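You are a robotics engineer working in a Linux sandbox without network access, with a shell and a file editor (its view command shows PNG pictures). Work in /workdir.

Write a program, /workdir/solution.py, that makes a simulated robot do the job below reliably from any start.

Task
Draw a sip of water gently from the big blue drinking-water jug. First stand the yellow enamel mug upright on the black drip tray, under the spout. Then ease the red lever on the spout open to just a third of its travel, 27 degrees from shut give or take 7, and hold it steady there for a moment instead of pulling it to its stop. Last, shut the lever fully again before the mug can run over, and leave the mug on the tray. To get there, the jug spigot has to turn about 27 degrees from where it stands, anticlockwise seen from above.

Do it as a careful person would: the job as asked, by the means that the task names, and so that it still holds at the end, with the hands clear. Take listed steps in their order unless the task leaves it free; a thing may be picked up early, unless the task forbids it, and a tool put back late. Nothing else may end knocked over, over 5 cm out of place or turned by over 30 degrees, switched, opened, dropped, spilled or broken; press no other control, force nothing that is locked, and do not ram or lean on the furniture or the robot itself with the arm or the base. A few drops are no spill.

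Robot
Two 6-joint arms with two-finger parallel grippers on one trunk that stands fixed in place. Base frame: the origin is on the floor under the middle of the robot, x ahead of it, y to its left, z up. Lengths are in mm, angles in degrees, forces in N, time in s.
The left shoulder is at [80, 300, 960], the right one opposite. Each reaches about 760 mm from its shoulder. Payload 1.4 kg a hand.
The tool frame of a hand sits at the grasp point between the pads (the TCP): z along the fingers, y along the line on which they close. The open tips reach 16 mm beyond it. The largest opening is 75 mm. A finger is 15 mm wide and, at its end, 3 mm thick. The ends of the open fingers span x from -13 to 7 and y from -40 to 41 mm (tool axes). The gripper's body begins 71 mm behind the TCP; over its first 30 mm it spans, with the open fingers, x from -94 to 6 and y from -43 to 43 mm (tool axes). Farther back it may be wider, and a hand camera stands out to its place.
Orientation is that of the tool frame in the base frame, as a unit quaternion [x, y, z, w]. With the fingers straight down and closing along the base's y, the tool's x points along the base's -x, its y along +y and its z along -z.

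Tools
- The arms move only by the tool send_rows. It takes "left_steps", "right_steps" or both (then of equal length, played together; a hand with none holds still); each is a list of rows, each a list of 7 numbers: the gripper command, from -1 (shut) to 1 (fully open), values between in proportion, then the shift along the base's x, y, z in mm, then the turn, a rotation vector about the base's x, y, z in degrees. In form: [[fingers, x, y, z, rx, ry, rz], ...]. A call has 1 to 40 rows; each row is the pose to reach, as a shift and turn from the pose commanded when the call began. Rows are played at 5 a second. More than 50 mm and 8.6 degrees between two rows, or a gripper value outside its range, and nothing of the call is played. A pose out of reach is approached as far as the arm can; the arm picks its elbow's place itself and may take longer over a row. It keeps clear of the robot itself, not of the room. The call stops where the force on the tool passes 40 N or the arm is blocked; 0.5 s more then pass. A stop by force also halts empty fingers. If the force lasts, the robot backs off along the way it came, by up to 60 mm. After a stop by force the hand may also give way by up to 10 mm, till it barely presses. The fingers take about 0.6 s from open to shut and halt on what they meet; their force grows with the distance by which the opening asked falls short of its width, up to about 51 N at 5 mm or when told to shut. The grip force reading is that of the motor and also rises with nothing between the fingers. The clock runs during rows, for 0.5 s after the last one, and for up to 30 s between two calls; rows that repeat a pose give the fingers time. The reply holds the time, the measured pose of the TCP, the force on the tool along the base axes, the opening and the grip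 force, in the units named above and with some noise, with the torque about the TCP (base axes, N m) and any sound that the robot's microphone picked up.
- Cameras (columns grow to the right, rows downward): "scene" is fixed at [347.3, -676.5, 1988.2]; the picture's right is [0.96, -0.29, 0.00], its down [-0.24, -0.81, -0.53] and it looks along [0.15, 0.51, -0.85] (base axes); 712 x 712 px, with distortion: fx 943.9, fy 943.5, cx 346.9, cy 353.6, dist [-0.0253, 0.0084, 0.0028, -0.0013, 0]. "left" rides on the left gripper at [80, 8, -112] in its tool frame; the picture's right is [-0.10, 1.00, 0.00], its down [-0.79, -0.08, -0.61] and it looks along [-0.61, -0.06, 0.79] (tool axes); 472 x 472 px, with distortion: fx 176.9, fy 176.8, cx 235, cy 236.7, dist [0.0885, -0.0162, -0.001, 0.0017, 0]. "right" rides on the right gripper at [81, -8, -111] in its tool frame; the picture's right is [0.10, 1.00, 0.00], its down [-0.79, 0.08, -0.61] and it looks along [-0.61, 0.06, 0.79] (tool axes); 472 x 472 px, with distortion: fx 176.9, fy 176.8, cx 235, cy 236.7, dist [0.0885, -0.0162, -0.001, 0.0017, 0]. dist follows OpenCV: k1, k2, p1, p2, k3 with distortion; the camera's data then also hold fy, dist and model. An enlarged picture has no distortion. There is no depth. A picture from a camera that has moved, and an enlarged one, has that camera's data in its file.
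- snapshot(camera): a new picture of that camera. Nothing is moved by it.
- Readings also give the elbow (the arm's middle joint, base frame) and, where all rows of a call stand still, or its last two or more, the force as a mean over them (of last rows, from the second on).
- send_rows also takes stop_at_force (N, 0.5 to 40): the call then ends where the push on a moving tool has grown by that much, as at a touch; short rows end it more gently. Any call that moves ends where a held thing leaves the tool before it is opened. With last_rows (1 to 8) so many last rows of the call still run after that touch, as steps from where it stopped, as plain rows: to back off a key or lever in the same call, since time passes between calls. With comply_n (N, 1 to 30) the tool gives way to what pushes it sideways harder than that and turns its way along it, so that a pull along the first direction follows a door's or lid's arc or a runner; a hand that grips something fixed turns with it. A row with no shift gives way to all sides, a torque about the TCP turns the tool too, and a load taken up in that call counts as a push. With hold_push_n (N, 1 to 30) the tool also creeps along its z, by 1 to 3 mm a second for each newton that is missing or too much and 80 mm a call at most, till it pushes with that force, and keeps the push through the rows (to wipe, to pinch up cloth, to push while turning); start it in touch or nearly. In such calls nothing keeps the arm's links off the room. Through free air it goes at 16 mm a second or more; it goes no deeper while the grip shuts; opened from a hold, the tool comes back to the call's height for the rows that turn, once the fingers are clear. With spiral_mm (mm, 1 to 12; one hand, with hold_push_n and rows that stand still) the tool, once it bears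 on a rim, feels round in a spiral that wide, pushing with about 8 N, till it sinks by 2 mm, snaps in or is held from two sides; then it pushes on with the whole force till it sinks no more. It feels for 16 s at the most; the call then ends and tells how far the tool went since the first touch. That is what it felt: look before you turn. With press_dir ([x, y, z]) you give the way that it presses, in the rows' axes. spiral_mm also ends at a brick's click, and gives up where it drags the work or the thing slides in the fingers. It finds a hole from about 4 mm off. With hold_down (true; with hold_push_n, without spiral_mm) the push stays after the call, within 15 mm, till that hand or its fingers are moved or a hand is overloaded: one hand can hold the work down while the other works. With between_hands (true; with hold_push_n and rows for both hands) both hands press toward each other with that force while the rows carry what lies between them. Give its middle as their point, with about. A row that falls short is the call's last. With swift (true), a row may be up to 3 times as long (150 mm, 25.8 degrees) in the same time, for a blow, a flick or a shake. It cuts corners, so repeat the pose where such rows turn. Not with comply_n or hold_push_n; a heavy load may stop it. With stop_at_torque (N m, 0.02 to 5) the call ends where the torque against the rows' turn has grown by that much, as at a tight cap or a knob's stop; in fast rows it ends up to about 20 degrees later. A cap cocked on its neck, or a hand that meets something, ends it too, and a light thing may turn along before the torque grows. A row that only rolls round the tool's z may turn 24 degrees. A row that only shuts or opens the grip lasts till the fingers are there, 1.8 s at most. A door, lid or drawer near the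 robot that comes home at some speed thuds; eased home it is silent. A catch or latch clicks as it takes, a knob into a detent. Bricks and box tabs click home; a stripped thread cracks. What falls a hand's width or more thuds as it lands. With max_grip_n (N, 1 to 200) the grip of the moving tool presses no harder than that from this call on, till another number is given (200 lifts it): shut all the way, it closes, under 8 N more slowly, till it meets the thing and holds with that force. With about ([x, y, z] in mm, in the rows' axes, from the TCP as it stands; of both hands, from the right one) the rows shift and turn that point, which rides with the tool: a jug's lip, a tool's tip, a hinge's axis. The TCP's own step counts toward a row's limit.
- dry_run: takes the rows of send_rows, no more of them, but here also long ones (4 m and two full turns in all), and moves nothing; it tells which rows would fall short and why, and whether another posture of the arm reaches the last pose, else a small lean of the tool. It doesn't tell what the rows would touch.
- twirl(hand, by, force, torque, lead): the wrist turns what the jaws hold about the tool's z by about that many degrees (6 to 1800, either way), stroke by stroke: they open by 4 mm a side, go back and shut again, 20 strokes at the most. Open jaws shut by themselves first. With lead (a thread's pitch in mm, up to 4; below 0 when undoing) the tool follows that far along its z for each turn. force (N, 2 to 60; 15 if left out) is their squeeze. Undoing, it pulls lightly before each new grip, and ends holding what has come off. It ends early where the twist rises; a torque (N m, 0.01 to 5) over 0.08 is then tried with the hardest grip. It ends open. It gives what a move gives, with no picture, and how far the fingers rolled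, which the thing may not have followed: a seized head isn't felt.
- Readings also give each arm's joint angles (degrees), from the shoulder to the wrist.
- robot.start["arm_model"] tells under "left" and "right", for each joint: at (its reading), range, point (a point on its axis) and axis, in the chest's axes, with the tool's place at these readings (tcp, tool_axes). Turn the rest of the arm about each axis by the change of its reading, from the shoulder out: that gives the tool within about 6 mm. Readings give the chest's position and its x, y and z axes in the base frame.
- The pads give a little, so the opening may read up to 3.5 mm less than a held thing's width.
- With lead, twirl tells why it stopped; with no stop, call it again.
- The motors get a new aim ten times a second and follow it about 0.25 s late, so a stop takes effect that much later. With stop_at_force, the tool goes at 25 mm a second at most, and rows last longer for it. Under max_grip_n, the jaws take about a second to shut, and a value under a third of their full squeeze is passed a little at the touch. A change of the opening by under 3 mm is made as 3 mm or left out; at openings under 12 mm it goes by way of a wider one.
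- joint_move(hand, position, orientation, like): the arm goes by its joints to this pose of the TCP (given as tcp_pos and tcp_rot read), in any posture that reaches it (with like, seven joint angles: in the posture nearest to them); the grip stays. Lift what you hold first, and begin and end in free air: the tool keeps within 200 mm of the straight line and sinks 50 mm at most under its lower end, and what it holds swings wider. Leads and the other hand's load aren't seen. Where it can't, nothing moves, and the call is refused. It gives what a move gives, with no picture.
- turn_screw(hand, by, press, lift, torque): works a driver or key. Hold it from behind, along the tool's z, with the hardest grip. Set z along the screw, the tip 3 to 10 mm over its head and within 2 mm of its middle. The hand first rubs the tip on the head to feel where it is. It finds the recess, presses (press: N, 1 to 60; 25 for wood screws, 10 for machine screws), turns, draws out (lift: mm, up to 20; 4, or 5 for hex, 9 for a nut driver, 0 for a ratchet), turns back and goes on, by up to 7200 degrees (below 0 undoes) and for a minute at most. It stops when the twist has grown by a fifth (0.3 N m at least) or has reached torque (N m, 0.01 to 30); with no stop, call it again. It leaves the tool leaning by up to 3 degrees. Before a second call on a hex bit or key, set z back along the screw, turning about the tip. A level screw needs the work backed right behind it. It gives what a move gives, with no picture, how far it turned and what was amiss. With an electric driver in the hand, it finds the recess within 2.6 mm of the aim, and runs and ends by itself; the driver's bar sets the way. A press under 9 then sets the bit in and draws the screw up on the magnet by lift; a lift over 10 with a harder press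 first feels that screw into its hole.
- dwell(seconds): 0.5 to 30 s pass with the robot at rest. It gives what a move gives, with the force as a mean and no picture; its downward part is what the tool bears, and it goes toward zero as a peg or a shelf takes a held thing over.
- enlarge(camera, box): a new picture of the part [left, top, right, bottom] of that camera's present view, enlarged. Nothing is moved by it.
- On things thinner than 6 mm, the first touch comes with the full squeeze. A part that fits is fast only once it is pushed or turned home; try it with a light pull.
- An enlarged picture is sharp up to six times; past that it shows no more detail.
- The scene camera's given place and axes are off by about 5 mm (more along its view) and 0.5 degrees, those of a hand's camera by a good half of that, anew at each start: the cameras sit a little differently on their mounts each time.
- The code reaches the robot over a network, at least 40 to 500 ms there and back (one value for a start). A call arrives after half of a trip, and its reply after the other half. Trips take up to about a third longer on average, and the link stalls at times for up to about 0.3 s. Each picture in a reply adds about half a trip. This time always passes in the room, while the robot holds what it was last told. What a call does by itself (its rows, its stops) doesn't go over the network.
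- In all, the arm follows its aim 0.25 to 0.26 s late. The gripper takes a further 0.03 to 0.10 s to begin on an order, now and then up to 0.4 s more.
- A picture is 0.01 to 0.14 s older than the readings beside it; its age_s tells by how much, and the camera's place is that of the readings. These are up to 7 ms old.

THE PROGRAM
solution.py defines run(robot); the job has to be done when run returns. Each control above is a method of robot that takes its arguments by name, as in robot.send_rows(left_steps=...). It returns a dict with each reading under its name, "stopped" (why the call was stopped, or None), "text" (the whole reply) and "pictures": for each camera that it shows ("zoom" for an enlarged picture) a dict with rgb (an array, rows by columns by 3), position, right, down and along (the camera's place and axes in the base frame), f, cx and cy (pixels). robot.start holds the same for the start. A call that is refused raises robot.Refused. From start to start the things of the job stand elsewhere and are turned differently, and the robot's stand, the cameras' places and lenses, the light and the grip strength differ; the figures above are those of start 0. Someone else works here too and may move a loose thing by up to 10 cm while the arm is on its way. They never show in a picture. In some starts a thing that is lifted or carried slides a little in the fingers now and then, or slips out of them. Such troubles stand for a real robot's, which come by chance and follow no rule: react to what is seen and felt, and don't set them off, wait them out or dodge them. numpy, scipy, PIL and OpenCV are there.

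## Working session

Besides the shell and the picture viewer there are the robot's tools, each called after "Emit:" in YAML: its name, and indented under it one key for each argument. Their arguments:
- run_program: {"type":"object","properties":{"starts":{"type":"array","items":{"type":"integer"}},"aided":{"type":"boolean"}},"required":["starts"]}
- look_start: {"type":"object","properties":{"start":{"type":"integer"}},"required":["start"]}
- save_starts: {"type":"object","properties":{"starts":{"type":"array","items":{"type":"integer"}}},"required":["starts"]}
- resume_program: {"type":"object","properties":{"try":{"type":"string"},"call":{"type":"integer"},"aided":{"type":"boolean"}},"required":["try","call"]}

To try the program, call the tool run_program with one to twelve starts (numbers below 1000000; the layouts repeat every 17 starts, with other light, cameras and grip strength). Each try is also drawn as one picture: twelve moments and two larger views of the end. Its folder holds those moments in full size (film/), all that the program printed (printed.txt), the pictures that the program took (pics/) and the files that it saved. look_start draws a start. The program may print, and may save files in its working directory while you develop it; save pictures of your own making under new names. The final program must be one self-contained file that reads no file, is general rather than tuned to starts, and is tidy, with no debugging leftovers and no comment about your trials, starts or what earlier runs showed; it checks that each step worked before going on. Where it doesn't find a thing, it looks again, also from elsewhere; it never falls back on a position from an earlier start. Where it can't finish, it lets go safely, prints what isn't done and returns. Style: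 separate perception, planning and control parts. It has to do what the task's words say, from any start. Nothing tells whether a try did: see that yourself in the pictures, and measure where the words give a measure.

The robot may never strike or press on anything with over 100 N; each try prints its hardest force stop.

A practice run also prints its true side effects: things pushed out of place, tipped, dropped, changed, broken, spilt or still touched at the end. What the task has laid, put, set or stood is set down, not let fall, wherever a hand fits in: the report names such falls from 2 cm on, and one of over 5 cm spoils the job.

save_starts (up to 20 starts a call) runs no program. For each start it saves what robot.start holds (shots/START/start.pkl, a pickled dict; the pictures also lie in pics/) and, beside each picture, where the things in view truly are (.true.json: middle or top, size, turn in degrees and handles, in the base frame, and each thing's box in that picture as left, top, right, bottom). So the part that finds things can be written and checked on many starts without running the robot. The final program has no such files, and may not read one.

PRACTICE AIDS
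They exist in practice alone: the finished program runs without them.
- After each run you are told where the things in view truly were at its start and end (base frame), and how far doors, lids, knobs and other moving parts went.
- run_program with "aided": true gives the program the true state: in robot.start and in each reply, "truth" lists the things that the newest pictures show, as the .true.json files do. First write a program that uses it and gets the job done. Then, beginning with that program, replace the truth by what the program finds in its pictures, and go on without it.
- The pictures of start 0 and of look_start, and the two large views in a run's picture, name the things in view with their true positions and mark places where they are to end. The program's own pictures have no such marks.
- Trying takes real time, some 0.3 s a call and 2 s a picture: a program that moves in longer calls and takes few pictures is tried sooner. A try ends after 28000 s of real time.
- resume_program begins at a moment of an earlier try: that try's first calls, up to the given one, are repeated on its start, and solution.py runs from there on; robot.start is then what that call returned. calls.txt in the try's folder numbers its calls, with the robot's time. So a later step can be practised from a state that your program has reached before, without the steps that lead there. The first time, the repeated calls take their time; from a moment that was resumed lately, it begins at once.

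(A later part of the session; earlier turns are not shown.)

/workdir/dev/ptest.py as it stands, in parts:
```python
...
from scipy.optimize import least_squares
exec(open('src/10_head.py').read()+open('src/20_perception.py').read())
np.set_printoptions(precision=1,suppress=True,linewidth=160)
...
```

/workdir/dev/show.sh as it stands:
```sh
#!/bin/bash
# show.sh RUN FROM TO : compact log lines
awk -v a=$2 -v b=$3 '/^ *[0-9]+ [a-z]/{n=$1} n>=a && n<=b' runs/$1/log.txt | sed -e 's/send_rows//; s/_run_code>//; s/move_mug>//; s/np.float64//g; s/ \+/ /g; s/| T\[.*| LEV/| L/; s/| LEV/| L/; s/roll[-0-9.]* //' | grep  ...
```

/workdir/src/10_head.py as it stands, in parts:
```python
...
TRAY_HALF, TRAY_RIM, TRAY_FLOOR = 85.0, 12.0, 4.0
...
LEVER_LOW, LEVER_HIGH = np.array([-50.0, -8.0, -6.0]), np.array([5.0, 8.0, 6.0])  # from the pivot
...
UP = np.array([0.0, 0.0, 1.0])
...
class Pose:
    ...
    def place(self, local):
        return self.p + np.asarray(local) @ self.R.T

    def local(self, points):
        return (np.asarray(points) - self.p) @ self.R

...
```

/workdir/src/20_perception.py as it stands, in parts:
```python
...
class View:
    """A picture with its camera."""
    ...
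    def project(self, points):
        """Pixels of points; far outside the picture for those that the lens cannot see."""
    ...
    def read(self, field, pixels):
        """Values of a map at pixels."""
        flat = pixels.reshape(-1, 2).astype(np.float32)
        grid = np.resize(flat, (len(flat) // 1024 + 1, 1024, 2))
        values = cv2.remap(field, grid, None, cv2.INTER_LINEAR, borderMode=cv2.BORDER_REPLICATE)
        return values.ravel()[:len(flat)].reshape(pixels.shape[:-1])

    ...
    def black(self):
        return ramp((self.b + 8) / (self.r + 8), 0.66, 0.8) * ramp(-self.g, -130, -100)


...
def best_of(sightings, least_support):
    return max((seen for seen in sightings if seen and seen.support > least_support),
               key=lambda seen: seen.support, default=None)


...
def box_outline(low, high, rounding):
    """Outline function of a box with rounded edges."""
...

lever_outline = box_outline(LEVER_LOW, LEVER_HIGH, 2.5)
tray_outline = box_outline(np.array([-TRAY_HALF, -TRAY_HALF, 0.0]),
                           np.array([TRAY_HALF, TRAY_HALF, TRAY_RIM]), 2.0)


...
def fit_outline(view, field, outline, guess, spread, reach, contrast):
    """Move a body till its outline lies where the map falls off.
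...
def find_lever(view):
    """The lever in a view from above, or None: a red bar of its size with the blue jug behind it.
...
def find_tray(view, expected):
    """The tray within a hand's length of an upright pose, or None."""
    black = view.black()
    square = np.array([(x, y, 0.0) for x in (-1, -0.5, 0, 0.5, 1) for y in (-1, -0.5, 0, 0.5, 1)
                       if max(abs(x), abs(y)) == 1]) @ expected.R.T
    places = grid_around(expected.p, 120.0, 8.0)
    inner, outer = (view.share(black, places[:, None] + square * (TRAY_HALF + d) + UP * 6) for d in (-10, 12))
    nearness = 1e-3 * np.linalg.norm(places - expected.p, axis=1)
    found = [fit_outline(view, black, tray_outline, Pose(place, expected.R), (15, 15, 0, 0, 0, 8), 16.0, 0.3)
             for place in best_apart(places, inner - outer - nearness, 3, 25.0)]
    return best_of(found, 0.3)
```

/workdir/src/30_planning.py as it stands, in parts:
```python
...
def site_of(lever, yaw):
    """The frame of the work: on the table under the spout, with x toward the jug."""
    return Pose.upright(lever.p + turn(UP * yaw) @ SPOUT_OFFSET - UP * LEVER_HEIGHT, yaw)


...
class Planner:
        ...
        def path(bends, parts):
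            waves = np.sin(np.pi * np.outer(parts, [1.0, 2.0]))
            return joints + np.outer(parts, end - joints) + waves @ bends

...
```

```bash
cd /workdir; python3 dev/sum.py 017 | grep -v -E 'note_mug|right \(|left \(' | cut -c1-330
```

```text
== runs/017_start103 Done: a sip is in the mug and the lever is shut.
   foot[-164.8 130. 0. ] h-124.0(2.8) sureTrue true ([-158.0, 135.0], -121, 0)
   foot[-161.4 134.8 0. ] h-124.0(2.0) sureTrue true ([-158.0, 135.0], -121, 0)
   holds (w,lean,true) [(5.6, 1, 2), (5.2, 2, 2), (5.2, 2, 2), (5.2, 2, 2), (5.2, 2, 2), (5.2, 2, 2), (5.2, 3, 2), (5.2, 2, 2)] z [1, 11, 17, 20, 36, 28, 28, 28, 41, 33, 29, 19, 21, 15]
   foot[1.5 1.5 0. ] h-128.0(1.9) sureTrue true ([3.0, 4.0], -123, 0)
   foot[1.4 1.5 0. ] h-128.0(2.8) sureTrue true ([3.0, 4.0], -123, 0)
   lever (az,true,F) 1.6/0.0/7 21.9/20.2/5 30.2/28.5/7 None/28.5/None -0.3/-0.0/18 calls  80
== runs/017_start25 Done: a sip is in the mug and the lever is shut.
   foot[-217.5 84.2 0. ] h96.0(3.5) sureTrue true ([-221.0, 81.0], 97, 0)
   foot[-216.7 86.3 0. ] h96.0(2.4) sureTrue true ([-221.0, 81.0], 97, 0)
   holds (w,lean,true) [(5.8, 1, 1), (5.8, 1, 1), (5.8, 2, 1), (5.8, 2, 1), (5.8, 1, 1), (5.0, 3, 2), (5.0, 3, 2), (5.0, 3, 2), (5.0, 3, 2)] z [1, 15, 18, 42, 30, 29, 27, 27, 26, 22, 12]
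   foot[9.8 3.7 0. ] h88.0(5.9) sureTrue true ([4.0, -0.0], 86, 0)
   foot[9.8 3.7 0. ] h88.0(8.3) sureTrue true ([4.0, -0.0], 86, 0)
   lever (az,true,F) 0.7/-0.0/5 20.6/19.4/5 29.7/28.5/3 None/28.5/None -1.2/-0.0/12 calls  76
== runs/017_start33 Setback: the mug has moved / Setback: the right hand was stopped: stopped in row 1 (right hand): the held thing left the tool; the commanded pose is now the measured one / Done: a sip is in the mug and the lever is shut.
   foot[-237.5 187.1 0. ] h88.0(1.4) sureTrue true ([-237.0, 188.0], 89, 0)
   foot[-236.6 188.6 0. ] h88.0(1.0) sureTrue true ([-237.0, 188.0], 89, 0)
  mug moved  18 move_mug>meet_mug>move [487.7, 178.5, 840.0] -> ([497.3, 113.5, 840.0], 88, 0, 800.0)
   holds (w,lean,true) [] z []
   foot[-227.8 122.8 0. ] h88.0(2.0) sureTrue true ([-228.0, 124.0], 88, 0)
   foot[-223.5 128.3 0. ] h88.0(1.4) sureTrue true ([-228.0, 124.0], 88, 0)
    42 send_rows move_mug>carry_mug>move                    !!STOP stopped in row 1 (right hand): the held thing left the tool; the commanded pose is now the measured one
   holds (w,lean,true) [(5.9, 2, 1), (5.8, 3, 2)] z [3, 20, 14, 0]
   foot[-173.2 79.3 0. ] h84.0(2.9) sureTrue true ([-174.0, 79.0], 84, 0)
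   foot[-169.6 83.4 0. ] h84.0(2.0) sureTrue true ([-174.0, 79.0], 84, 0)
   holds (w,lean,true) [(5.8, 1, 0), (5.8, 3, 2), (5.8, 2, 1), (5.8, 3, 2), (5.8, 3, 2), (5.8, 3, 2), (5.8, 3, 2), (5.8, 3, 1)] z [1, 13, 15, 24, 47, 34, 24, 26, 29, 30, 30, 20, 12]
   foot[4.7 2.2 0. ] h80.0(3.4) sureTrue true ([2.0, -2.0], 79, 0)
   foot[4.7 2.2 0. ] h80.0(4.5) sureTrue true ([2.0, -2.0], 79, 0)
   lever (az,true,F) 0.9/-0.0/6 20.9/19.6/7 29.1/28.0/8 None/28.0/None -1.8/-0.0/7 calls 125
== runs/017_start39 Done: a sip is in the mug and the lever is shut.
   foot[-44.2 186.4 0. ] h-104.0(3.5) sureTrue true ([-40.0, 186.0], -105, 0)
   foot[-45. 179.9 -0. ] h-108.0(7.7) sureTrue true ([-40.0, 186.0], -105, 0)
   holds (w,lean,true) [(5.1, 1, 1), (5.0, 1, 1), (5.0, 2, 1), (5.0, 1, 1), (5.0, 2, 1), (5.0, 1, 1), (5.0, 2, 1), (5.0, 2, 1)] z [3, 19, 38, 34, 27, 23, 23, 31, 27, 23, 18, 10]
   foot[ 1.2 -3.1 0. ] h-116.0(8.1) sureTrue true ([1.0, -1.0], -113, 0)
   foot[ 1.1 -3.1 0. ] h-116.0(8.5) sureTrue true ([1.0, -1.0], -113, 0)
   lever (az,true,F) 0.5/-0.0/4 21.6/20.3/5 29.1/28.1/4 None/28.1/None -1.6/-0.0/11 calls  79
== runs/017_start40 Done: a sip is in the mug and the lever is shut.
   foot[-175.7 75.3 0. ] h148.0(3.5) sureTrue true ([-172.0, 74.0], 151, 0)
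   foot[-170.8 67.8 0. ] h148.0(2.5) sureTrue true ([-172.0, 74.0], 151, 0)
   holds (w,lean,true) [(5.8, 3, 5), (5.6, 4, 3), (5.6, 5, 4), (5.6, 5, 4), (5.6, 5, 4), (5.6, 5, 4), (5.6, 5, 4)] z [6, 19, 40, 29, 27, 29, 19, 12]
   foot[4.4 3. 0. ] h152.0(3.7) sureTrue true ([4.0, 2.0], 156, 0)
   foot[4.5 3. 0. ] h160.0(5.7) sureTrue true ([4.0, 2.0], 156, 0)
   lever (az,true,F) -0.3/0.2/5 19.6/19.4/4 28.2/28.0/4 None/28.1/None -2.6/-0.0/11 calls  78
== runs/017_start41 Done: a sip is in the mug and the lever is shut.
   foot[-200.3 59.7 0. ] h160.0(5.3) sureTrue true ([-196.0, 66.0], 158, 0)
   foot[-186.6 65.1 0. ] h164.0(5.6) sureTrue true ([-196.0, 66.0], 158, 0)
   holds (w,lean,true) [(4.9, 1, 1), (4.9, 2, 1), (4.9, 2, 2), (4.9, 2, 2), (4.9, 2, 2), (4.9, 2, 2), (4.9, 2, 2), (4.9, 2, 2)] z [3, 17, 19, 37, 30, 28, 30, 31, 23, 15]
   foot[-4.5 2.7 0. ] h144.0(7.9) sureTrue true ([-4.0, -2.0], 140, 0)
   foot[-4.4 2.7 0. ] h144.0(11.1) sureTrue true ([-4.0, -2.0], 140, 0)
   lever (az,true,F) -0.7/-0.0/5 19.2/19.7/4 27.4/28.1/3 None/28.1/None -3.3/-0.0/7 calls  73
== runs/017_start42 Done: a sip is in the mug and the lever is shut.
   foot[-220.8 79.8 0. ] h96.0(2.1) sureTrue true ([-221.0, 81.0], 97, 0)
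   foot[-221.4 81.6 0. ] h96.0(2.9) sureTrue true ([-221.0, 81.0], 97, 0)
   holds (w,lean,true) [(5.1, 1, 1), (5.1, 1, 1), (5.1, 2, 1), (5.1, 2, 1), (5.1, 2, 1), (5.1, 2, 1), (5.1, 2, 1), (5.1, 2, 1), (5.1, 2, 1)] z [1, 12, 19, 44, 32, 27, 28, 28, 28, 20, 12]
   foot[4.5 3.1 0. ] h88.0(4.4) sureTrue true ([3.0, -0.0], 84, 0)
   foot[4.7 3.2 0. ] h88.0(5.8) sureTrue true ([3.0, -0.0], 84, 0)
   lever (az,true,F) 1.0/0.0/5 20.9/19.7/5 29.5/28.4/3 None/28.4/None -1.9/-0.0/12 calls  78
== runs/017_start43 Setback: the right hand was stopped: stopped in row 4 (right hand): the held thing left the tool; the commanded pose is now the measured one / Done: a sip is in the mug and the lever is shut.
   foot[-166.7 146. 0. ] h-8.0(4.9) sureTrue true ([-163.0, 147.0], -5, 0)
   foot[-161.6 153.5 0. ] h-4.0(4.4) sureTrue true ([-163.0, 147.0], -5, 0)
   holds (w,lean,true) [(5.2, 1, 0), (4.9, 3, 3), (4.8, 4, 3), (4.8, 3, 4), (4.8, 3, 4), (4.8, 3, 4), (4.8, 4, 5), (4.8, 4, 4), (4.8, 4, 4)] z [2, 18, 35, 28, 32, 31, 33, 37, 23, 31, 27, 15, 17]
   foot[-29.8 2.1 0. ] h-28.0(7.1) sureTrue true ([-30.0, 2.0], -26, 0)
   foot[-30.9 4.9 0. ] h-28.0(6.5) sureTrue true ([-30.0, 2.0], -26, 0)
  mug moved  66 _run_code>move_mug>grip [444.5, -7.5, 844.0] -> ([448.5, -4.5, 848.0], -26, 5, 802.0)
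    73 send_rows move_mug>carry_mug>move                    !!STOP stopped in row 4 (right hand): the held thing left the tool; the commanded pose is now the measured one
   holds (w,lean,true) [(5.0, 3, 5), (5.0, 4, 5)] z [8, 9, 11, 12, 4]
   foot[-8.4 13.5 0. ] h-28.0(2.6) sureTrue true ([-10.0, 13.0], -14, 0)
   foot[-8.5 13.4 0. ] h-28.0(0.0) sureTrue true ([-10.0, 13.0], -14, 0)
   lever (az,true,F) 0.9/-0.0/3 21.3/19.8/5 29.7/28.2/6 None/28.2/None -1.2/-0.0/9 calls 100
== runs/017_start44 Done: a sip is in the mug and the lever is shut.
   foot[-189.8 96.2 0. ] h152.0(6.3) sureTrue true ([-190.0, 96.0], 153, 0)
   foot[-179.9 104.4 0. ] h160.0(8.0) sureTrue true ([-190.0, 96.0], 153, 0)
  mug moved  54 move_mug>leave_mug>grip [722.5, -10.3, 845.0] -> ([728.4, -10.6, 844.0], 147, 0, 804.0)
   holds (w,lean,true) [(6.7, 2, 3), (6.4, 3, 4), (6.4, 3, 4), (6.4, 3, 4), (6.4, 4, 4), (6.4, 4, 4), (6.4, 4, 4), (6.4, 4, 4)] z [1, 15, 20, 39, 36, 26, 30, 28, 28, 21, 14]
   foot[8. 0.4 0. ] h144.0(11.4) sureTrue true ([3.0, -1.0], 147, 0)
   foot[7.3 0.1 0. ] h144.0(14.3) sureTrue true ([3.0, -1.0], 147, 0)
   lever (az,true,F) 0.2/0.0/6 20.9/20.2/5 27.8/27.3/5 None/27.5/None -1.7/-0.0/21 calls  82
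== runs/017_start45 Done: a sip is in the mug and the lever is shut.
   foot[-183.6 181.4 0. ] h-60.0(2.7) sureTrue true ([-182.0, 182.0], -64, 0)
   foot[-176.8 182.9 0. ] h-68.0(5.4) sureTrue true ([-182.0, 182.0], -64, 0)
   holds (w,lean,true) [(5.5, 1, 0), (5.2, 2, 1), (5.2, 2, 1), (5.2, 3, 1), (5.2, 2, 1), (5.2, 2, 1), (5.2, 2, 2), (5.2, 2, 1), (5.2, 2, 1), (5.2, 2, 1)] z [1, 11, 13, 18, 35, 26, 31, 28, 29, 33, 46, 33, 22, 14]
   foot[ 3.7 -8.4 0. ] h-84.0(3.5) sureTrue true ([3.0, -5.0], -77, 0)
   foot[ 2.8 -9. 0. ] h-80.0(2.4) sureTrue true ([3.0, -5.0], -77, 0)
   lever (az,true,F) -1.5/0.1/6 18.9/20.6/9 25.5/27.0/6 None/27.1/None -3.3/-0.0/7 calls  81
```

```bash
cd /workdir; dev/show.sh 017_start43 5 64 | cut -c1-190
```

```text
 5 snapshot survey>scene | MUG [311.6 136.7 840. ] y-5 t0 z800.0 | L 0.0
 find_mug [301.1 150. 802. ] rv[0. 0. 0.] s0.80 
 note_mug None foot[-166.7 146. 0. ] h-8.0(4.9) sureTrue
 choose_transfer right Transfer(cost=(0.7188306540904451), side=1, tilt=68.0, pick_azimuth=(75.0), place_azimuth=(50.0)) [-27.2 -0.4 0. ] 
 6 face_mug>meet_lever>travel t17.2 r n23 d[ 19. 486.3 22.9] p[ 362.7 -0.5 1047.2] az-1.0 tilt80.2 w50.0 F[-1.1 -2.8 -2.4] | MUG [311.6 136.7 840. ] y-5 t0 z800.0 | L 0.0
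 7 enlarge meet_lever>calibrate_camera>view | MUG [311.6 136.7 840. ] y-5 t0 z800.0 | L 0.0
 find_fingers [-7. -2.3 5.3] 
 8 enlarge meet_lever>see_lever>view | MUG [311.6 136.7 840. ] y-5 t0 z800.0 | L 0.0
 find_lever_ahead [ 473.6 -4.4 1052.4] rv[ 1. -0.6 1.2] s1.00 
 9 face_mug>meet_lever>move t19.5 r n5 d[37.6 -5.8 4.5] p[ 398.2 -4.9 1052.5] az1.0 tilt80.4 w50.0 F[-2.3 -3.2 -1. ] | MUG [311.6 136.7 840. ] y-5 t0 z800.0 | L 0.0
 10 enlarge meet_lever>see_lever>view | MUG [311.6 136.7 840. ] y-5 t0 z800.0 | L 0.0
 find_lever_ahead [ 476.9 -7.5 1054.6] rv[ 0.1 -0.8 1. ] s1.00 
 11 face_mug>move t20.9 r n2 d[-33.8 -4.8 1.3] p[ 369.5 -6.7 1052.6] az1.3 tilt80.9 w50.0 F[3.4 4.6 0. ] | MUG [311.6 136.7 840. ] y-5 t0 z800.0 | L 0.0
 12 face_mug>travel t26.0 r n20 d[-126.5 75.2 -107.2] p[241.5 70.1 954.2] az74.8 tilt70.1 w34.0 F[-0.4 0.5 1.3] | MUG [311.6 136.7 840. ] y-5 t0 z800.0 | L 0.0
 13 face_mug>travel>move t26.9 r n1 d[ 1.6 -1.9 -8.4] p[242.9 67.7 945.1] az74.6 tilt68.8 w34.0 F[-0.8 0.5 1.4] | MUG [311.6 136.7 840. ] y-5 t0 z800.0 | L 0.0
 14 snapshot face_mug>see_mug>view | MUG [311.6 136.7 840. ] y-5 t0 z800.0 | L 0.0
 find_mug [310.5 150.6 822.3] rv[ 1.7 -2.3 0. ] s0.93 
 see_mug [307. 147.9 818.7] rv[ 0.5 -0.7 -0. ] arg-4.0 skew[-0.3 2.5 0.4]
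 note_mug None foot[-161.6 153.5 0. ] h-4.0(4.4) sureTrue
 15 meet_mug>move t30.0 r n10 d[ 20.4 66.3 -22.6] p[261.6 128.4 915.9] az75.0 tilt69.4 w34.0 F[-1.2 -5.2 1.9] | MUG [311.6 136.7 840. ] y-5 t0 z800.0 | L 0.0
 16 meet_mug>move t31.1 r n2 d[1.5 5.5 6.4] p[263.2 134.4 922.4] az74.8 tilt70.5 w34.0 F[-1.4 -3.1 0.7] | MUG [311.6 136.7 840. ] y-5 t0 z800.0 | L 0.0
 17 snapshot meet_mug>see_mug>view | MUG [311.6 136.7 840. ] y-5 t0 z800.0 | L 0.0
 find_mug [305.8 147.6 821. ] rv[ 2.3 -0.8 0. ] s0.89 
 see_mug [304.8 144.8 820.3] rv[ 0.7 -0.2 -0. ] arg-4.0 skew[-0.4 4.2 0.5]
 18 meet_mug>move t33.0 r n4 d[ 4.5 19.2 -24.3] p[267.5 153.1 897.1] az74.4 tilt72.2 w34.0 F[-1.6 -3.4 1.1] | MUG [311.6 136.7 840. ] y-5 t0 z800.0 | L 0.0
 19 snapshot meet_mug>see_mug>view | MUG [311.6 136.7 840. ] y-5 t0 z800.0 | L 0.0
 find_mug [303.7 145.6 821. ] rv[ 1.9 0.3 -0. ] s0.73 
 see_mug [304.1 143.9 821.4] rv[ 0.6 0.1 -0. ] arg-4.0 skew[-0.2 5.5 -0.1]
 20 grip t34.9 r n3 d[0. 0. 0.] p[267.6 153.9 898.9] az74.2 tilt72.6 w5.2 F[-1.2 -3.2 2. ] | MUG [310.6 137.7 840. ] y-5 t0 z800.0 | L 0.0
 21 snapshot carry_mug>check_hold>view | MUG [310.6 137.7 840. ] y-5 t0 z800.0 | L 0.0
 check_hold [ 71.7 -36.2 30. ] rv[ 72.7 -94.9 -46.3] world [303.7 143.7 822. ] lean 1.1
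 22 carry_mug>move t36.5 r n3 d[ 1.4 -1.7 22.1] p[266.1 149.5 903.2] az74.8 tilt71.0 w4.9 F[-0.1 0.3 -4.3] | MUG [305.5 135. 842. ] y-3 t1 z800.0 | L 0.0
 23 carry_mug>move t37.8 r n3 d[ 2.7 2.8 17.9] p[268.8 151.2 919.5] az74.7 tilt73.0 w4.9 F[ 0.4 0.8 -2.5] | MUG [308.5 139. 858. ] y-3 t3 z816.0 | L 0.0
 24 snapshot carry_mug>check_hold>view | MUG [308.5 139. 858. ] y-3 t3 z816.0 | L 0.0
 check_hold [ 70.9 -36.8 33.1] rv[ 73.4 -96.3 -45.9] world [304.5 145.3 841.1] lean 3.1
 25 carry_mug>move t40.0 r n6 d[ 20.2 -36.7 8.8] p[289.9 119.8 934.7] az69.8 tilt74.2 w4.9 F[ 2.1 3.1 -1.6] | MUG [329.7 106.7 875. ] y-8 t4 z833.0 | L 0.0
 26 carry_mug>move t41.0 r n2 d[-1.1 -5.2 -6.3] p[288.4 113.8 927.2] az69.7 tilt73.5 w4.8 F[ 1.8 4.2 -2.1] | MUG [327.7 99.7 868. ] y-8 t3 z825.0 | L 0.0
 27 snapshot carry_mug>check_hold>view | MUG [327.7 99.7 868. ] y-8 t3 z825.0 | L 0.0
 check_hold [ 70.4 -36.9 33.5] rv[ 73.7 -97. -45.8] world [324.7 105.5 849.4] lean 4.0
 28 carry_mug>move t43.2 r n6 d[ 21.4 -34.5 1.2] p[310.1 80.3 930.1] az64.8 tilt73.5 w4.8 F[ 2.5 3.2 -5. ] | MUG [349. 64.4 872. ] y-13 t4 z829.0 | L 0.0
 29 snapshot carry_mug>check_hold>view | MUG [349. 64.4 872. ] y-13 t4 z829.0 | L 0.0
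 check_hold [ 71. -36.9 33.4] rv[ 73.2 -96.2 -46.3] world [345.4 68.3 851.8] lean 3.2
 30 carry_mug>move t45.5 r n6 d[ 22.1 -35.2 -1.6] p[332.2 44. 927.6] az59.6 tilt73.4 w4.8 F[ 2.2 2.9 -1.9] | MUG [369.5 25. 871. ] y-18 t4 z828.0 | L 0.0
 31 snapshot carry_mug>check_hold>view | MUG [369.5 25. 871. ] y-18 t4 z828.0 | L 0.0
 check_hold [ 71. -36.6 33.5] rv[ 73.4 -96.2 -45.9] world [366.3 29.4 849.2] lean 3.4
 32 carry_mug>move t47.6 r n6 d[ 22.1 -34.6 1.1] p[353.9 10.1 929.4] az54.6 tilt73.8 w4.8 F[ 2.3 3.1 -1.9] | MUG [389.1 -10.4 873. ] y-23 t4 z830.0 | L 0.0
 33 snapshot carry_mug>check_hold>view | MUG [389.1 -10.4 873. ] y-23 t4 z830.0 | L 0.0
 check_hold [ 71.1 -36.5 33.6] rv[ 73.3 -96. -46. ] world [386.2 -7. 850.8] lean 3.4
 34 carry_mug>move t49.8 r n6 d[ 23. -35.8 -0.8] p[377.8 -24.6 931.9] az49.6 tilt74.0 w4.8 F[ 2.2 3. -1.6] | MUG [411.8 -46.8 877. ] y-28 t5 z833.0 | L 0.0
 35 snapshot carry_mug>check_hold>view | MUG [411.8 -46.8 877. ] y-28 t5 z833.0 | L 0.0
 check_hold [ 70.7 -36.6 33.9] rv[ 73.8 -96.5 -45.5] world [409.1 -43.8 853.6] lean 4.5
 36 carry_mug>move t51.6 r n4 d[ 14.8 17.8 -10.6] p[388.7 -11.3 918.6] az49.7 tilt73.2 w4.8 F[-2.7 -3.1 0.4] | MUG [423.8 -35.8 863. ] y-28 t4 z820.0 | L 0.0
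 37 carry_mug>move t52.5 r n1 d[3.7 4.4 2.7] p[394.8 -5.8 925.5] az49.7 tilt74.3 w4.8 F[-2.7 -3.1 -1.1] | MUG [430.8 -29.8 871. ] y-28 t5 z827.0 | L 0.0
 38 carry_mug>move t53.4 r n1 d[-2.4 -1.1 -4.2] p[393.6 -6.5 922.1] az49.7 tilt73.5 w4.8 F[-0.6 -1. -0.6] | MUG [428.8 -30.8 867. ] y-28 t4 z824.0 | L 0.0
 39 snapshot carry_mug>check_hold>view | MUG [428.8 -30.8 867. ] y-28 t4 z824.0 | L 0.0
 check_hold [ 70.6 -36.7 34.1] rv[ 73.7 -96.7 -45.7] world [424.7 -25.9 843.9] lean 3.9
 40 carry_mug>move t55.2 r n4 d[15. 18.3 -8.2] p[406.4 10.3 910.2] az49.8 tilt72.7 w4.8 F[-3. -4. 2.5] | MUG [440.8 -14.8 855. ] y-28 t4 z812.0 | L 0.0
 41 carry_mug>move t56.1 r n1 d[1.8 1.8 3.7] p[408.2 12.2 912.9] az49.8 tilt73.1 w4.8 F[-3.8 -5.4 0.2] | MUG [442.8 -12.8 857. ] y-28 t4 z814.0 | L 0.0
 42 snapshot carry_mug>check_hold>view | MUG [442.8 -12.8 857. ] y-28 t4 z814.0 | L 0.0
 check_hold [ 70.5 -36.9 34.3] rv[ 73.7 -96.9 -45.8] world [439.5 -7.9 834.5] lean 3.8
 43 carry_mug>set_down t57.2 r n1 d[ 0. 0. -5.] p[409.7 12.3 911.5] az49.8 tilt73.4 w4.8 F[-2.5 -1.1 1.5] | MUG [444.8 -10.8 856. ] y-28 t4 z813.0 | L 0.0
 44 carry_mug>set_down t58.1 r n1 d[-1.6 -0.5 -5. ] p[410.2 14.2 910. ] az49.7 tilt74.1 w4.8 F[ 0.2 -1.6 3.3] | MUG [445.8 -9.8 855. ] y-28 t5 z811.0 | L 0.0
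 45 carry_mug>set_down t59.0 r n1 d[-2.1 -2.4 -5. ] p[408.3 12.8 905.5] az49.8 tilt73.3 w4.8 F[-0.2 -0.2 1.4] | MUG [443.8 -11.8 850. ] y-28 t4 z807.0 | L 0.0
 46 carry_mug>set_down t59.9 r n1 d[-0.2 -1. -5. ] p[407.1 11.8 901.2] az49.8 tilt73.1 w4.8 F[0.3 0. 1.5] | MUG [442.6 -13.1 846. ] y-27 t4 z803.0 | L 0.0
 47 carry_mug>set_down t60.8 r n1 d[ 1. 0. -5.] p[409.3 13.6 901.3] az50.2 tilt74.2 w4.7 F[1.4 0.4 1.8] | MUG [444.6 -9.1 847. ] y-27 t5 z803.0 | L 0.0
 48 carry_mug>set_down t61.8 r n1 d[-1.2 -1.8 -5. ] p[409.5 13.2 901.1] az50.1 tilt74.3 w4.7 F[0.7 0.1 2.3] | MUG [444.6 -9.1 847. ] y-27 t5 z803.0 | L 0.0
 49 carry_mug>set_down t62.6 r n1 d[-1.4 -1.4 -5. ] p[409.5 12.8 900.9] az50.0 tilt74.1 w4.7 F[-2.4 -2. 4. ] | MUG [444.6 -9.1 847. ] y-27 t5 z803.0 | L 0.0
 50 leave_mug>grip t64.6 r n3 d[0. 0. 0.] p[409.5 13.1 901.5] az50.1 tilt74.3 w29.8 F[-0.1 0.2 0.6] | MUG [445.6 -8.1 844. ] y-27 t0 z804.0 | L 0.0
 51 leave_mug>move t65.8 r n2 d[ 0. -0.3 10.4] p[406.9 9.9 896.9] az49.8 tilt72.2 w29.8 F[ 0.3 -0.5 -3. ] | MUG [444.5 -7.5 844. ] y-26 t0 z804.0 | L 0.0
 52 leave_mug>move t67.0 r n2 d[ 2.6 2.9 15. ] p[407.5 11.3 907.4] az49.9 tilt73.0 w29.8 F[-2.7 -2.3 -0.7] | MUG [444.5 -7.5 844. ] y-26 t0 z804.0 | L 0.0
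 53 leave_mug>move t67.8 r n1 d[2. 1.5 4.5] p[409.7 12.5 911.7] az49.8 tilt73.7 w29.8 F[-0.3 -0.7 -1.5] | MUG [444.5 -7.5 844. ] y-26 t0 z804.0 | L 0.0
 54 leave_mug>move t69.3 r n4 d[-15.6 -18.1 15.2] p[397.2 -2. 933.3] az49.9 tilt75.2 w29.8 F[ 2.4 2. -1.2] | MUG [444.5 -7.5 844. ] y-26 t0 z804.0 | L 0.0
 55 leave_mug>move t70.2 r n1 d[-3.1 -3.6 -6.4] p[394.2 -6.2 927.6] az50.2 tilt74.2 w29.8 F[ 2.4 3.3 -0.8] | MUG [444.5 -7.5 844. ] y-26 t0 z804.0 | L 0.0
 56 leave_mug>move t72.7 r n9 d[-39.1 -46.3 35.3] p[355.9 -51.9 965.3] az50.0 tilt74.4 w29.8 F[ 2.3 1.4 -1.5] | MUG [444.5 -7.5 844. ] y-26 t0 z804.0 | L 0.0
 57 survey>park>travel t78.6 r n24 d[ -14. -431.5 54.3] p[ 342.9 -484.5 1019.5] az-34.8 tilt55.6 w75.0 F[-1.8 0.7 -0.1] | MUG [444.5 -7.5 844. ] y-26 t0 z804.0 | L 0.0
 58 snapshot survey>scene | MUG [444.5 -7.5 844. ] y-26 t0 z804.0 | L 0.0
 find_mug [436.4 4.7 802. ] rv[0. 0. 0.] s0.67 
 note_mug None foot[-29.8 2.1 0. ] h-28.0(7.1) sureTrue
 choose_transfer right Transfer(cost=(3.320603890183687), side=1, tilt=68.0, pick_azimuth=(40.0), place_azimuth=(40.0)) [0. 0. 0.] 
 59 face_mug>travel t86.4 r n27 d[ 4.8 454. -69.6] p[347.5 -31.2 954.3] az39.2 tilt73.9 w33.5 F[ 0.1 -0.8 1.4] | MUG [444.5 -7.5 844. ] y-26 t0 z804.0 | L 0.0
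 60 snapshot face_mug>see_mug>view | MUG [444.5 -7.5 844. ] y-26 t0 z804.0 | L 0.0
 find_mug [434.4 -4.5 814.4] rv[-1.4 1. 0. ] s0.93 
 see_mug [436.1 -2.1 816. ] rv[-0.4 0.3 -0. ] arg-24.0 skew[-0.3 4.3 0.2]
 note_mug None foot[-30.9 4.9 0. ] h-28.0(6.5) sureTrue
 61 meet_mug>move t89.2 r n9 d[ 46.4 43.1 -34.1] p[390.6 10.3 915.3] az39.9 tilt71.0 w33.5 F[-4.4 -3.9 0.2] | MUG [444.5 -7.5 844. ] y-26 t0 z804.0 | L 0.0
 62 meet_mug>move t90.2 r n1 d[3.1 1.8 4.6] p[392.9 12.5 918.9] az39.8 tilt71.5 w33.5 F[-2.7 -0.9 -0.5] | MUG [444.5 -7.5 844. ] y-26 t0 z804.0 | L 0.0
 63 snapshot meet_mug>see_mug>view | MUG [444.5 -7.5 844. ] y-26 t0 z804.0 | L 0.0
 find_mug [439.7 -3.6 818.7] rv[ 0.4 -0.1 0. ] s0.89 
 see_mug [439.6 -4.1 818.7] rv[ 0.1 -0. 0. ] arg-28.0 skew[-0.2 4.5 0.1]
 64 meet_mug>move t92.2 r n5 d[ 22.4 12.7 -22.5] p[414.5 24.3 895.7] az39.4 tilt72.0 w33.5 F[-2.3 -2. 1.4] | MUG [444.5 -7.5 844. ] y-26 t0 z804.0 | L 0.0
```

```bash
cd /workdir; grep -E 'find_(tray|lever) ' runs/017_start43/log.txt; cat dev/pic.py | head -30; ls runs/017_start43/pics | grep scene
```

```text
       find_lever [ 476.2    2.1 1048. ] rv[ 0.   0.  -0.6] s1.00 
       find_tray [410.    1.1 800. ] rv[0.  0.  0.3] s0.58 
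       find_lever [ 476.2    2.2 1048. ] rv[ 0.   0.  -0.4] s1.00 
       find_tray [465.7   1.1 800. ] rv[0.  0.  0.2] s0.40 
       find_lever [ 476.2    2.2 1048. ] rv[ 0.   0.  -0.3] s1.00 
       find_tray [465.9   1.1 800. ] rv[0.  0.  0.3] s0.45 
       find_lever [ 476.3    2.2 1048. ] rv[ 0.   0.  -0.4] s1.00 
       find_tray [465.9   1.1 800. ] rv[0.  0.  0.2] s0.45 
import glob
def pic(run,call):
    """path (no extension) of the picture taken at a logged call"""
    calls=[int(l[:3]) for l in open(f'runs/{run}/log.txt') if l[4:12] in ('snapshot','enlarge ')]
    files=[f for f in sorted(glob.glob(f'runs/{run}/pics/*.png')) if '/000_' not in f]
    return files[calls.index(call)][:-4]
000_scene.json
000_scene.png
006_scene.json
006_scene.png
070_scene.json
070_scene.png
098_scene.json
098_scene.png
109_scene.json
109_scene.png
121_scene.json
121_scene.png
```

```bash
cd /workdir; cat > dev/traytest.py <<'E'
import sys,json; sys.path.insert(0,'dev')
from PIL import Image
exec(''.join(open(f'src/{n}.py').read()+'\n\n' for n in ('10_head','20_perception','30_planning')))
np.set_printoptions(precision=1,suppress=True,linewidth=160)
def load(p):
    d=json.load(open(p+'.json')); d['rgb']=np.array(Image.open(p+'.png').convert('RGB')); return View(d)
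if __name__=='__main__':
    p=sys.argv[1]; v=load(p); l=find_lever(v); site=site_of(l.pose,l.pose.yaw); t=find_tray(v,site); print(site.p,t.pose.p,t.support)
    a=cv2.resize(v.rgb,None,fx=3,fy=3,interpolation=cv2.INTER_CUBIC); b=cv2.resize(np.dstack([(v.black()*255).astype(np.uint8)]*3),None,fx=3,fy=3)
    for im in (a,b):
        for pose,c in ((t.pose,(255,0,0)),(site,(0,255,0))):
            for q in v.project(pose.place(tray_outline(pose.local(v.pose.p))[0])): cv2.circle(im,tuple((q*3+1).astype(int)),1,c,-1)
    c=(v.project(site.p)*3).astype(int); s=(slice(max(c[1]-330,0),c[1]+330),slice(max(c[0]-400,0),c[0]+400))
    Image.fromarray(np.hstack([a[s],b[s]])).save('/tmp/t.png')
E
python3 dev/traytest.py runs/017_start43/pics/006_scene
```

```text
[466.2   2.3 800. ] [410.    1.1 800. ] 0.5836419768624179
```

View /tmp/t.png

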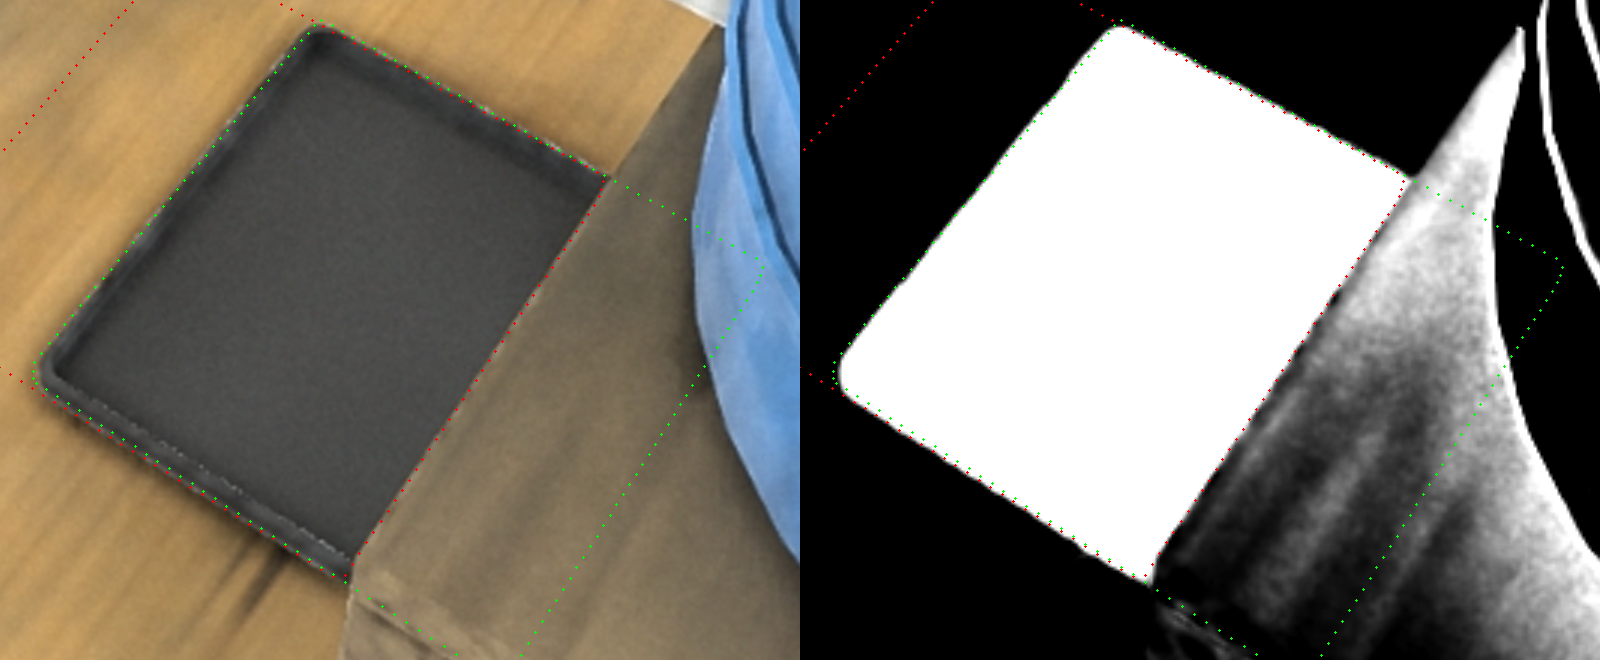

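```bash
cd /workdir; cat > dev/traytest2.py <<'E'
import sys,glob; sys.path.insert(0,'dev')
from traytest import *
from multiprocessing import Pool
def job(p):
    v=load(p); l=find_lever(v)
    if not l: return p,None
    site=site_of(l.pose,l.pose.yaw); t=find_tray(v,site)
    return p,(t and (site.local(t.pose.p)[:2].round(1),round(t.pose.yaw,1),round(t.support,2))) or 'none'
if __name__=='__main__':
    ps=[p[:-4] for p in sorted(glob.glob('runs/0[01]*/pics/*_scene.png')+glob.glob('shots/*/pics/000_scene.png')) if ('/000_' not in p or 'shots' in p) and not p.startswith(('runs/001','runs/002','runs/003','runs/004','runs/005'))]
    R=Pool(2).map(job,ps); ok=[r for p,r in R if r and r!='none']
    print(len(R),'no lever',sum(r is None for p,r in R),'support pct',np.percentile([r[2] for r in ok],[0,5,25,50]),'err pct',np.percentile([np.linalg.norm(r[0]) for r in ok],[50,90,99]))
    for p,r in R:
        if r=='none' or (r and np.linalg.norm(r[0])>7): print(p,r)
E
export OMP_NUM_THREADS=1; python3 dev/traytest2.py
python3 - <<'E'
def sub(f,a,b):
    s=open(f).read(); assert s.count(a)==1,(f,a,s.count(a)); open(f,'w').write(s.replace(a,b))
V='src/20_perception.py'
sub(V,'''lever_outline = box_outline(LEVER_LOW, LEVER_HIGH, 2.5)
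tray_outline = box_outline(np.array([-TRAY_HALF, -TRAY_HALF, 0.0]),
                           np.array([TRAY_HALF, TRAY_HALF, TRAY_RIM]), 2.0)
''','''def tray_outline(eye):
    """Border of the tray without its far end, which lies under the jug's stand."""
    corner = np.array([TRAY_HALF, TRAY_HALF, 0.0])
    points, along = box_outline(-corner, corner + UP * TRAY_RIM, 2.0)(eye)
    near = points[:, 0] < TRAY_HALF / 2
    return points[near], along[near]


lever_outline = box_outline(LEVER_LOW, LEVER_HIGH, 2.5)
''')
sub(V,'''    square = np.array([(x, y, 0.0) for x in (-1, -0.5, 0, 0.5, 1) for y in (-1, -0.5, 0, 0.5, 1)
''','''    square = np.array([(x, y, 0.0) for x in (-1, -0.5, 0, 0.5) for y in (-1, -0.5, 0, 0.5, 1)
''')
sub(V,"    return best_of(found, 0.3)","    return best_of(found, 0.35)")
E
python3 dev/traytest2.py
```

```text
299 no lever 19 support pct [0.3 0.4 0.6 0.8] err pct [ 2.4  7.6 22.4]
runs/010_start33/pics/006_scene (array([5.8, 5.7]), -0.3, 0.46)
runs/010_start33/pics/111_scene (array([13.2,  4.1]), -1.9, 0.47)
runs/010_start33/pics/134_scene (array([13.1,  4.2]), -1.8, 0.47)
runs/011_start26/pics/007_scene (array([-15.6,  -1.6]), -0.3, 0.7)
runs/011_start26/pics/054_scene (array([-15.7,  -1.7]), -0.3, 0.63)
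runs/011_start26/pics/062_scene (array([-15.8,  -1.6]), -0.3, 0.63)
runs/012_start26/pics/007_scene (array([-15.6,  -1.6]), -0.3, 0.7)
runs/012_start26/pics/056_scene (array([-15.7,  -1.7]), -0.3, 0.68)
runs/013_start103/pics/007_scene (array([-2.6, -7.1]), 0.3, 0.64)
runs/013_start103/pics/078_scene (array([ 11.1, -19.5]), -1.3, 0.56)
runs/013_start103/pics/091_scene (array([ 10.1, -19.6]), -1.2, 0.55)
runs/013_start103/pics/104_scene (array([ 11.1, -19.5]), -1.2, 0.56)
runs/014_start103/pics/007_scene (array([-2.6, -7.1]), 0.3, 0.65)
runs/014_start103/pics/065_scene (array([-3. , -7.3]), 0.1, 0.57)
runs/014_start103/pics/078_scene (array([-3.7, -7.6]), 0.1, 0.57)
runs/014_start103/pics/092_scene (array([-2.9, -7.4]), 0.2, 0.55)
runs/015_start103/pics/050_scene (array([ 11.6, -19. ]), -1.2, 0.63)
runs/016_start103/pics/053_scene (array([ 15. , -19.3]), -1.0, 0.62)
runs/017_start103/pics/007_scene (array([-2.6, -7.1]), 0.3, 0.64)
runs/017_start103/pics/073_scene (array([-3. , -7.3]), 0.2, 0.56)
runs/017_start103/pics/087_scene (array([-3.6, -7.5]), 0.0, 0.56)
runs/017_start103/pics/100_scene (array([-3.1, -7.3]), 0.1, 0.55)
runs/017_start33/pics/006_scene (array([5.8, 5.7]), -0.3, 0.47)
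runs/017_start33/pics/028_scene (array([6.1, 5.5]), -0.1, 0.48)
runs/017_start33/pics/060_scene (array([6.2, 5.8]), -0.1, 0.47)
runs/017_start33/pics/123_scene (array([5.4, 5.1]), -0.2, 0.45)
runs/017_start33/pics/148_scene (array([5.4, 5.1]), -0.2, 0.46)
runs/017_start42/pics/006_scene (array([-20.7,  -0.9]), -0.4, 0.67)
runs/017_start42/pics/070_scene (array([-21.2,  -0.9]), -0.5, 0.6)
runs/017_start43/pics/006_scene (array([-56.2,  -1.8]), 0.3, 0.58)
shots/26/pics/000_scene (array([-15.4,  -1.3]), -0.3, 0.62)
shots/33/pics/000_scene (array([ 6.3, -4.2]), -0.1, 0.46)
shots/42/pics/000_scene (array([-20.8,  -0.8]), -0.4, 0.67)
299 no lever 19 support pct [0.5 0.6 0.7 0.8] err pct [ 2.4  5.8 22.2]
runs/007_start9/pics/006_scene none
runs/007_start9/pics/090_scene none
runs/010_start33/pics/006_scene (array([5.9, 5.6]), -0.4, 0.67)
runs/010_start33/pics/056_scene (array([7.5, 4.8]), -1.1, 0.58)
runs/010_start33/pics/111_scene (array([13.3,  3.9]), -2.0, 0.66)
runs/010_start33/pics/134_scene (array([13.1,  4. ]), -2.0, 0.67)
runs/013_start103/pics/007_scene (array([-2.8, -7. ]), 0.3, 0.8)
runs/013_start103/pics/078_scene (array([ 10.9, -19.5]), -1.2, 0.69)
runs/013_start103/pics/091_scene (array([ 10. , -19.7]), -1.3, 0.69)
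runs/013_start103/pics/104_scene (array([ 10.9, -19.5]), -1.2, 0.68)
runs/014_start103/pics/007_scene (array([-2.8, -7.1]), 0.3, 0.8)
runs/014_start103/pics/065_scene (array([-3.1, -7.3]), 0.1, 0.74)
runs/014_start103/pics/078_scene (array([-3.9, -7.6]), 0.2, 0.73)
runs/014_start103/pics/092_scene (array([-3.1, -7.4]), 0.3, 0.71)
runs/015_start103/pics/050_scene (array([ 11.4, -19. ]), -1.1, 0.74)
runs/016_start103/pics/053_scene (array([ 11.1, -19.3]), -1.0, 0.66)
runs/017_start103/pics/007_scene (array([-2.7, -7.1]), 0.3, 0.79)
runs/017_start103/pics/073_scene (array([-3.2, -7.3]), 0.3, 0.68)
runs/017_start103/pics/087_scene (array([-4. , -7.5]), 0.2, 0.7)
runs/017_start103/pics/100_scene (array([-3.3, -7.2]), 0.2, 0.72)
runs/017_start33/pics/006_scene (array([5.8, 5.6]), -0.4, 0.67)
runs/017_start33/pics/028_scene (array([6.1, 5.4]), -0.1, 0.68)
runs/017_start33/pics/060_scene (array([6.2, 5.5]), -0.3, 0.67)
runs/017_start33/pics/123_scene (array([5.4, 5.1]), -0.3, 0.65)
runs/017_start33/pics/148_scene (array([5.4, 4.8]), -0.4, 0.66)
shots/11/pics/000_scene (array([10. , -0.6]), -1.0, 0.71)
shots/15/pics/000_scene (array([-11.2,  -2.1]), 0.2, 0.49)
shots/33/pics/000_scene (array([ 6.3, -4.2]), -0.1, 0.66)
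```

```bash
cd /workdir; cat > /tmp/tt.py <<'E'
import sys; sys.path.insert(0,'dev')
from traytest import *
ims=[]
for p in sys.argv[1:]:
    v=load(p); l=find_lever(v); site=site_of(l.pose,l.pose.yaw); t=find_tray(v,site)
    f=fit_outline(v,v.black(),tray_outline,site,(15,15,0,0,0,8),16.,.3); print(p,t and (site.local(t.pose.p),t.support),site.local(f.pose.p),f.support,v.pose.p)
    a=cv2.resize(v.rgb,None,fx=2,fy=2,interpolation=cv2.INTER_CUBIC); b=cv2.resize(np.dstack([(v.black()*255).astype(np.uint8)]*3),None,fx=2,fy=2)
    for im in (a,b):
        for q in v.project(site.place(tray_outline(site.local(v.pose.p))[0])): cv2.circle(im,tuple((q*2+1).astype(int)),1,(0,255,0),-1)
    c=(v.project(site.p)*2).astype(int)+250; pad=lambda im:np.pad(im,((250,250),(250,250),(0,0)))[c[1]-220:c[1]+220,c[0]-250:c[0]+250]
    ims.append(np.vstack([pad(a),pad(b)]))
Image.fromarray(np.hstack(ims)).save('/tmp/t.png')
E
python3 /tmp/tt.py runs/007_start9/pics/006_scene shots/15/pics/000_scene runs/017_start33/pics/006_scene
```

```text
runs/007_start9/pics/006_scene None [-0.  -0.2  0. ] 0.21670018024793153 [-116.7 -451.4 1557.9]
shots/15/pics/000_scene (array([-11.2,  -2.1,   0. ]), 0.48712272256848566) [-11.2  -2.2   0. ] 0.48713236345751393 [ 356.1 -606.5 1551.2]
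runs/017_start33/pics/006_scene (array([5.8, 5.6, 0. ]), 0.6706616535959912) [5.8 5.6 0. ] 0.670673467606095 [  87.5 -769.5 1835.5]
```

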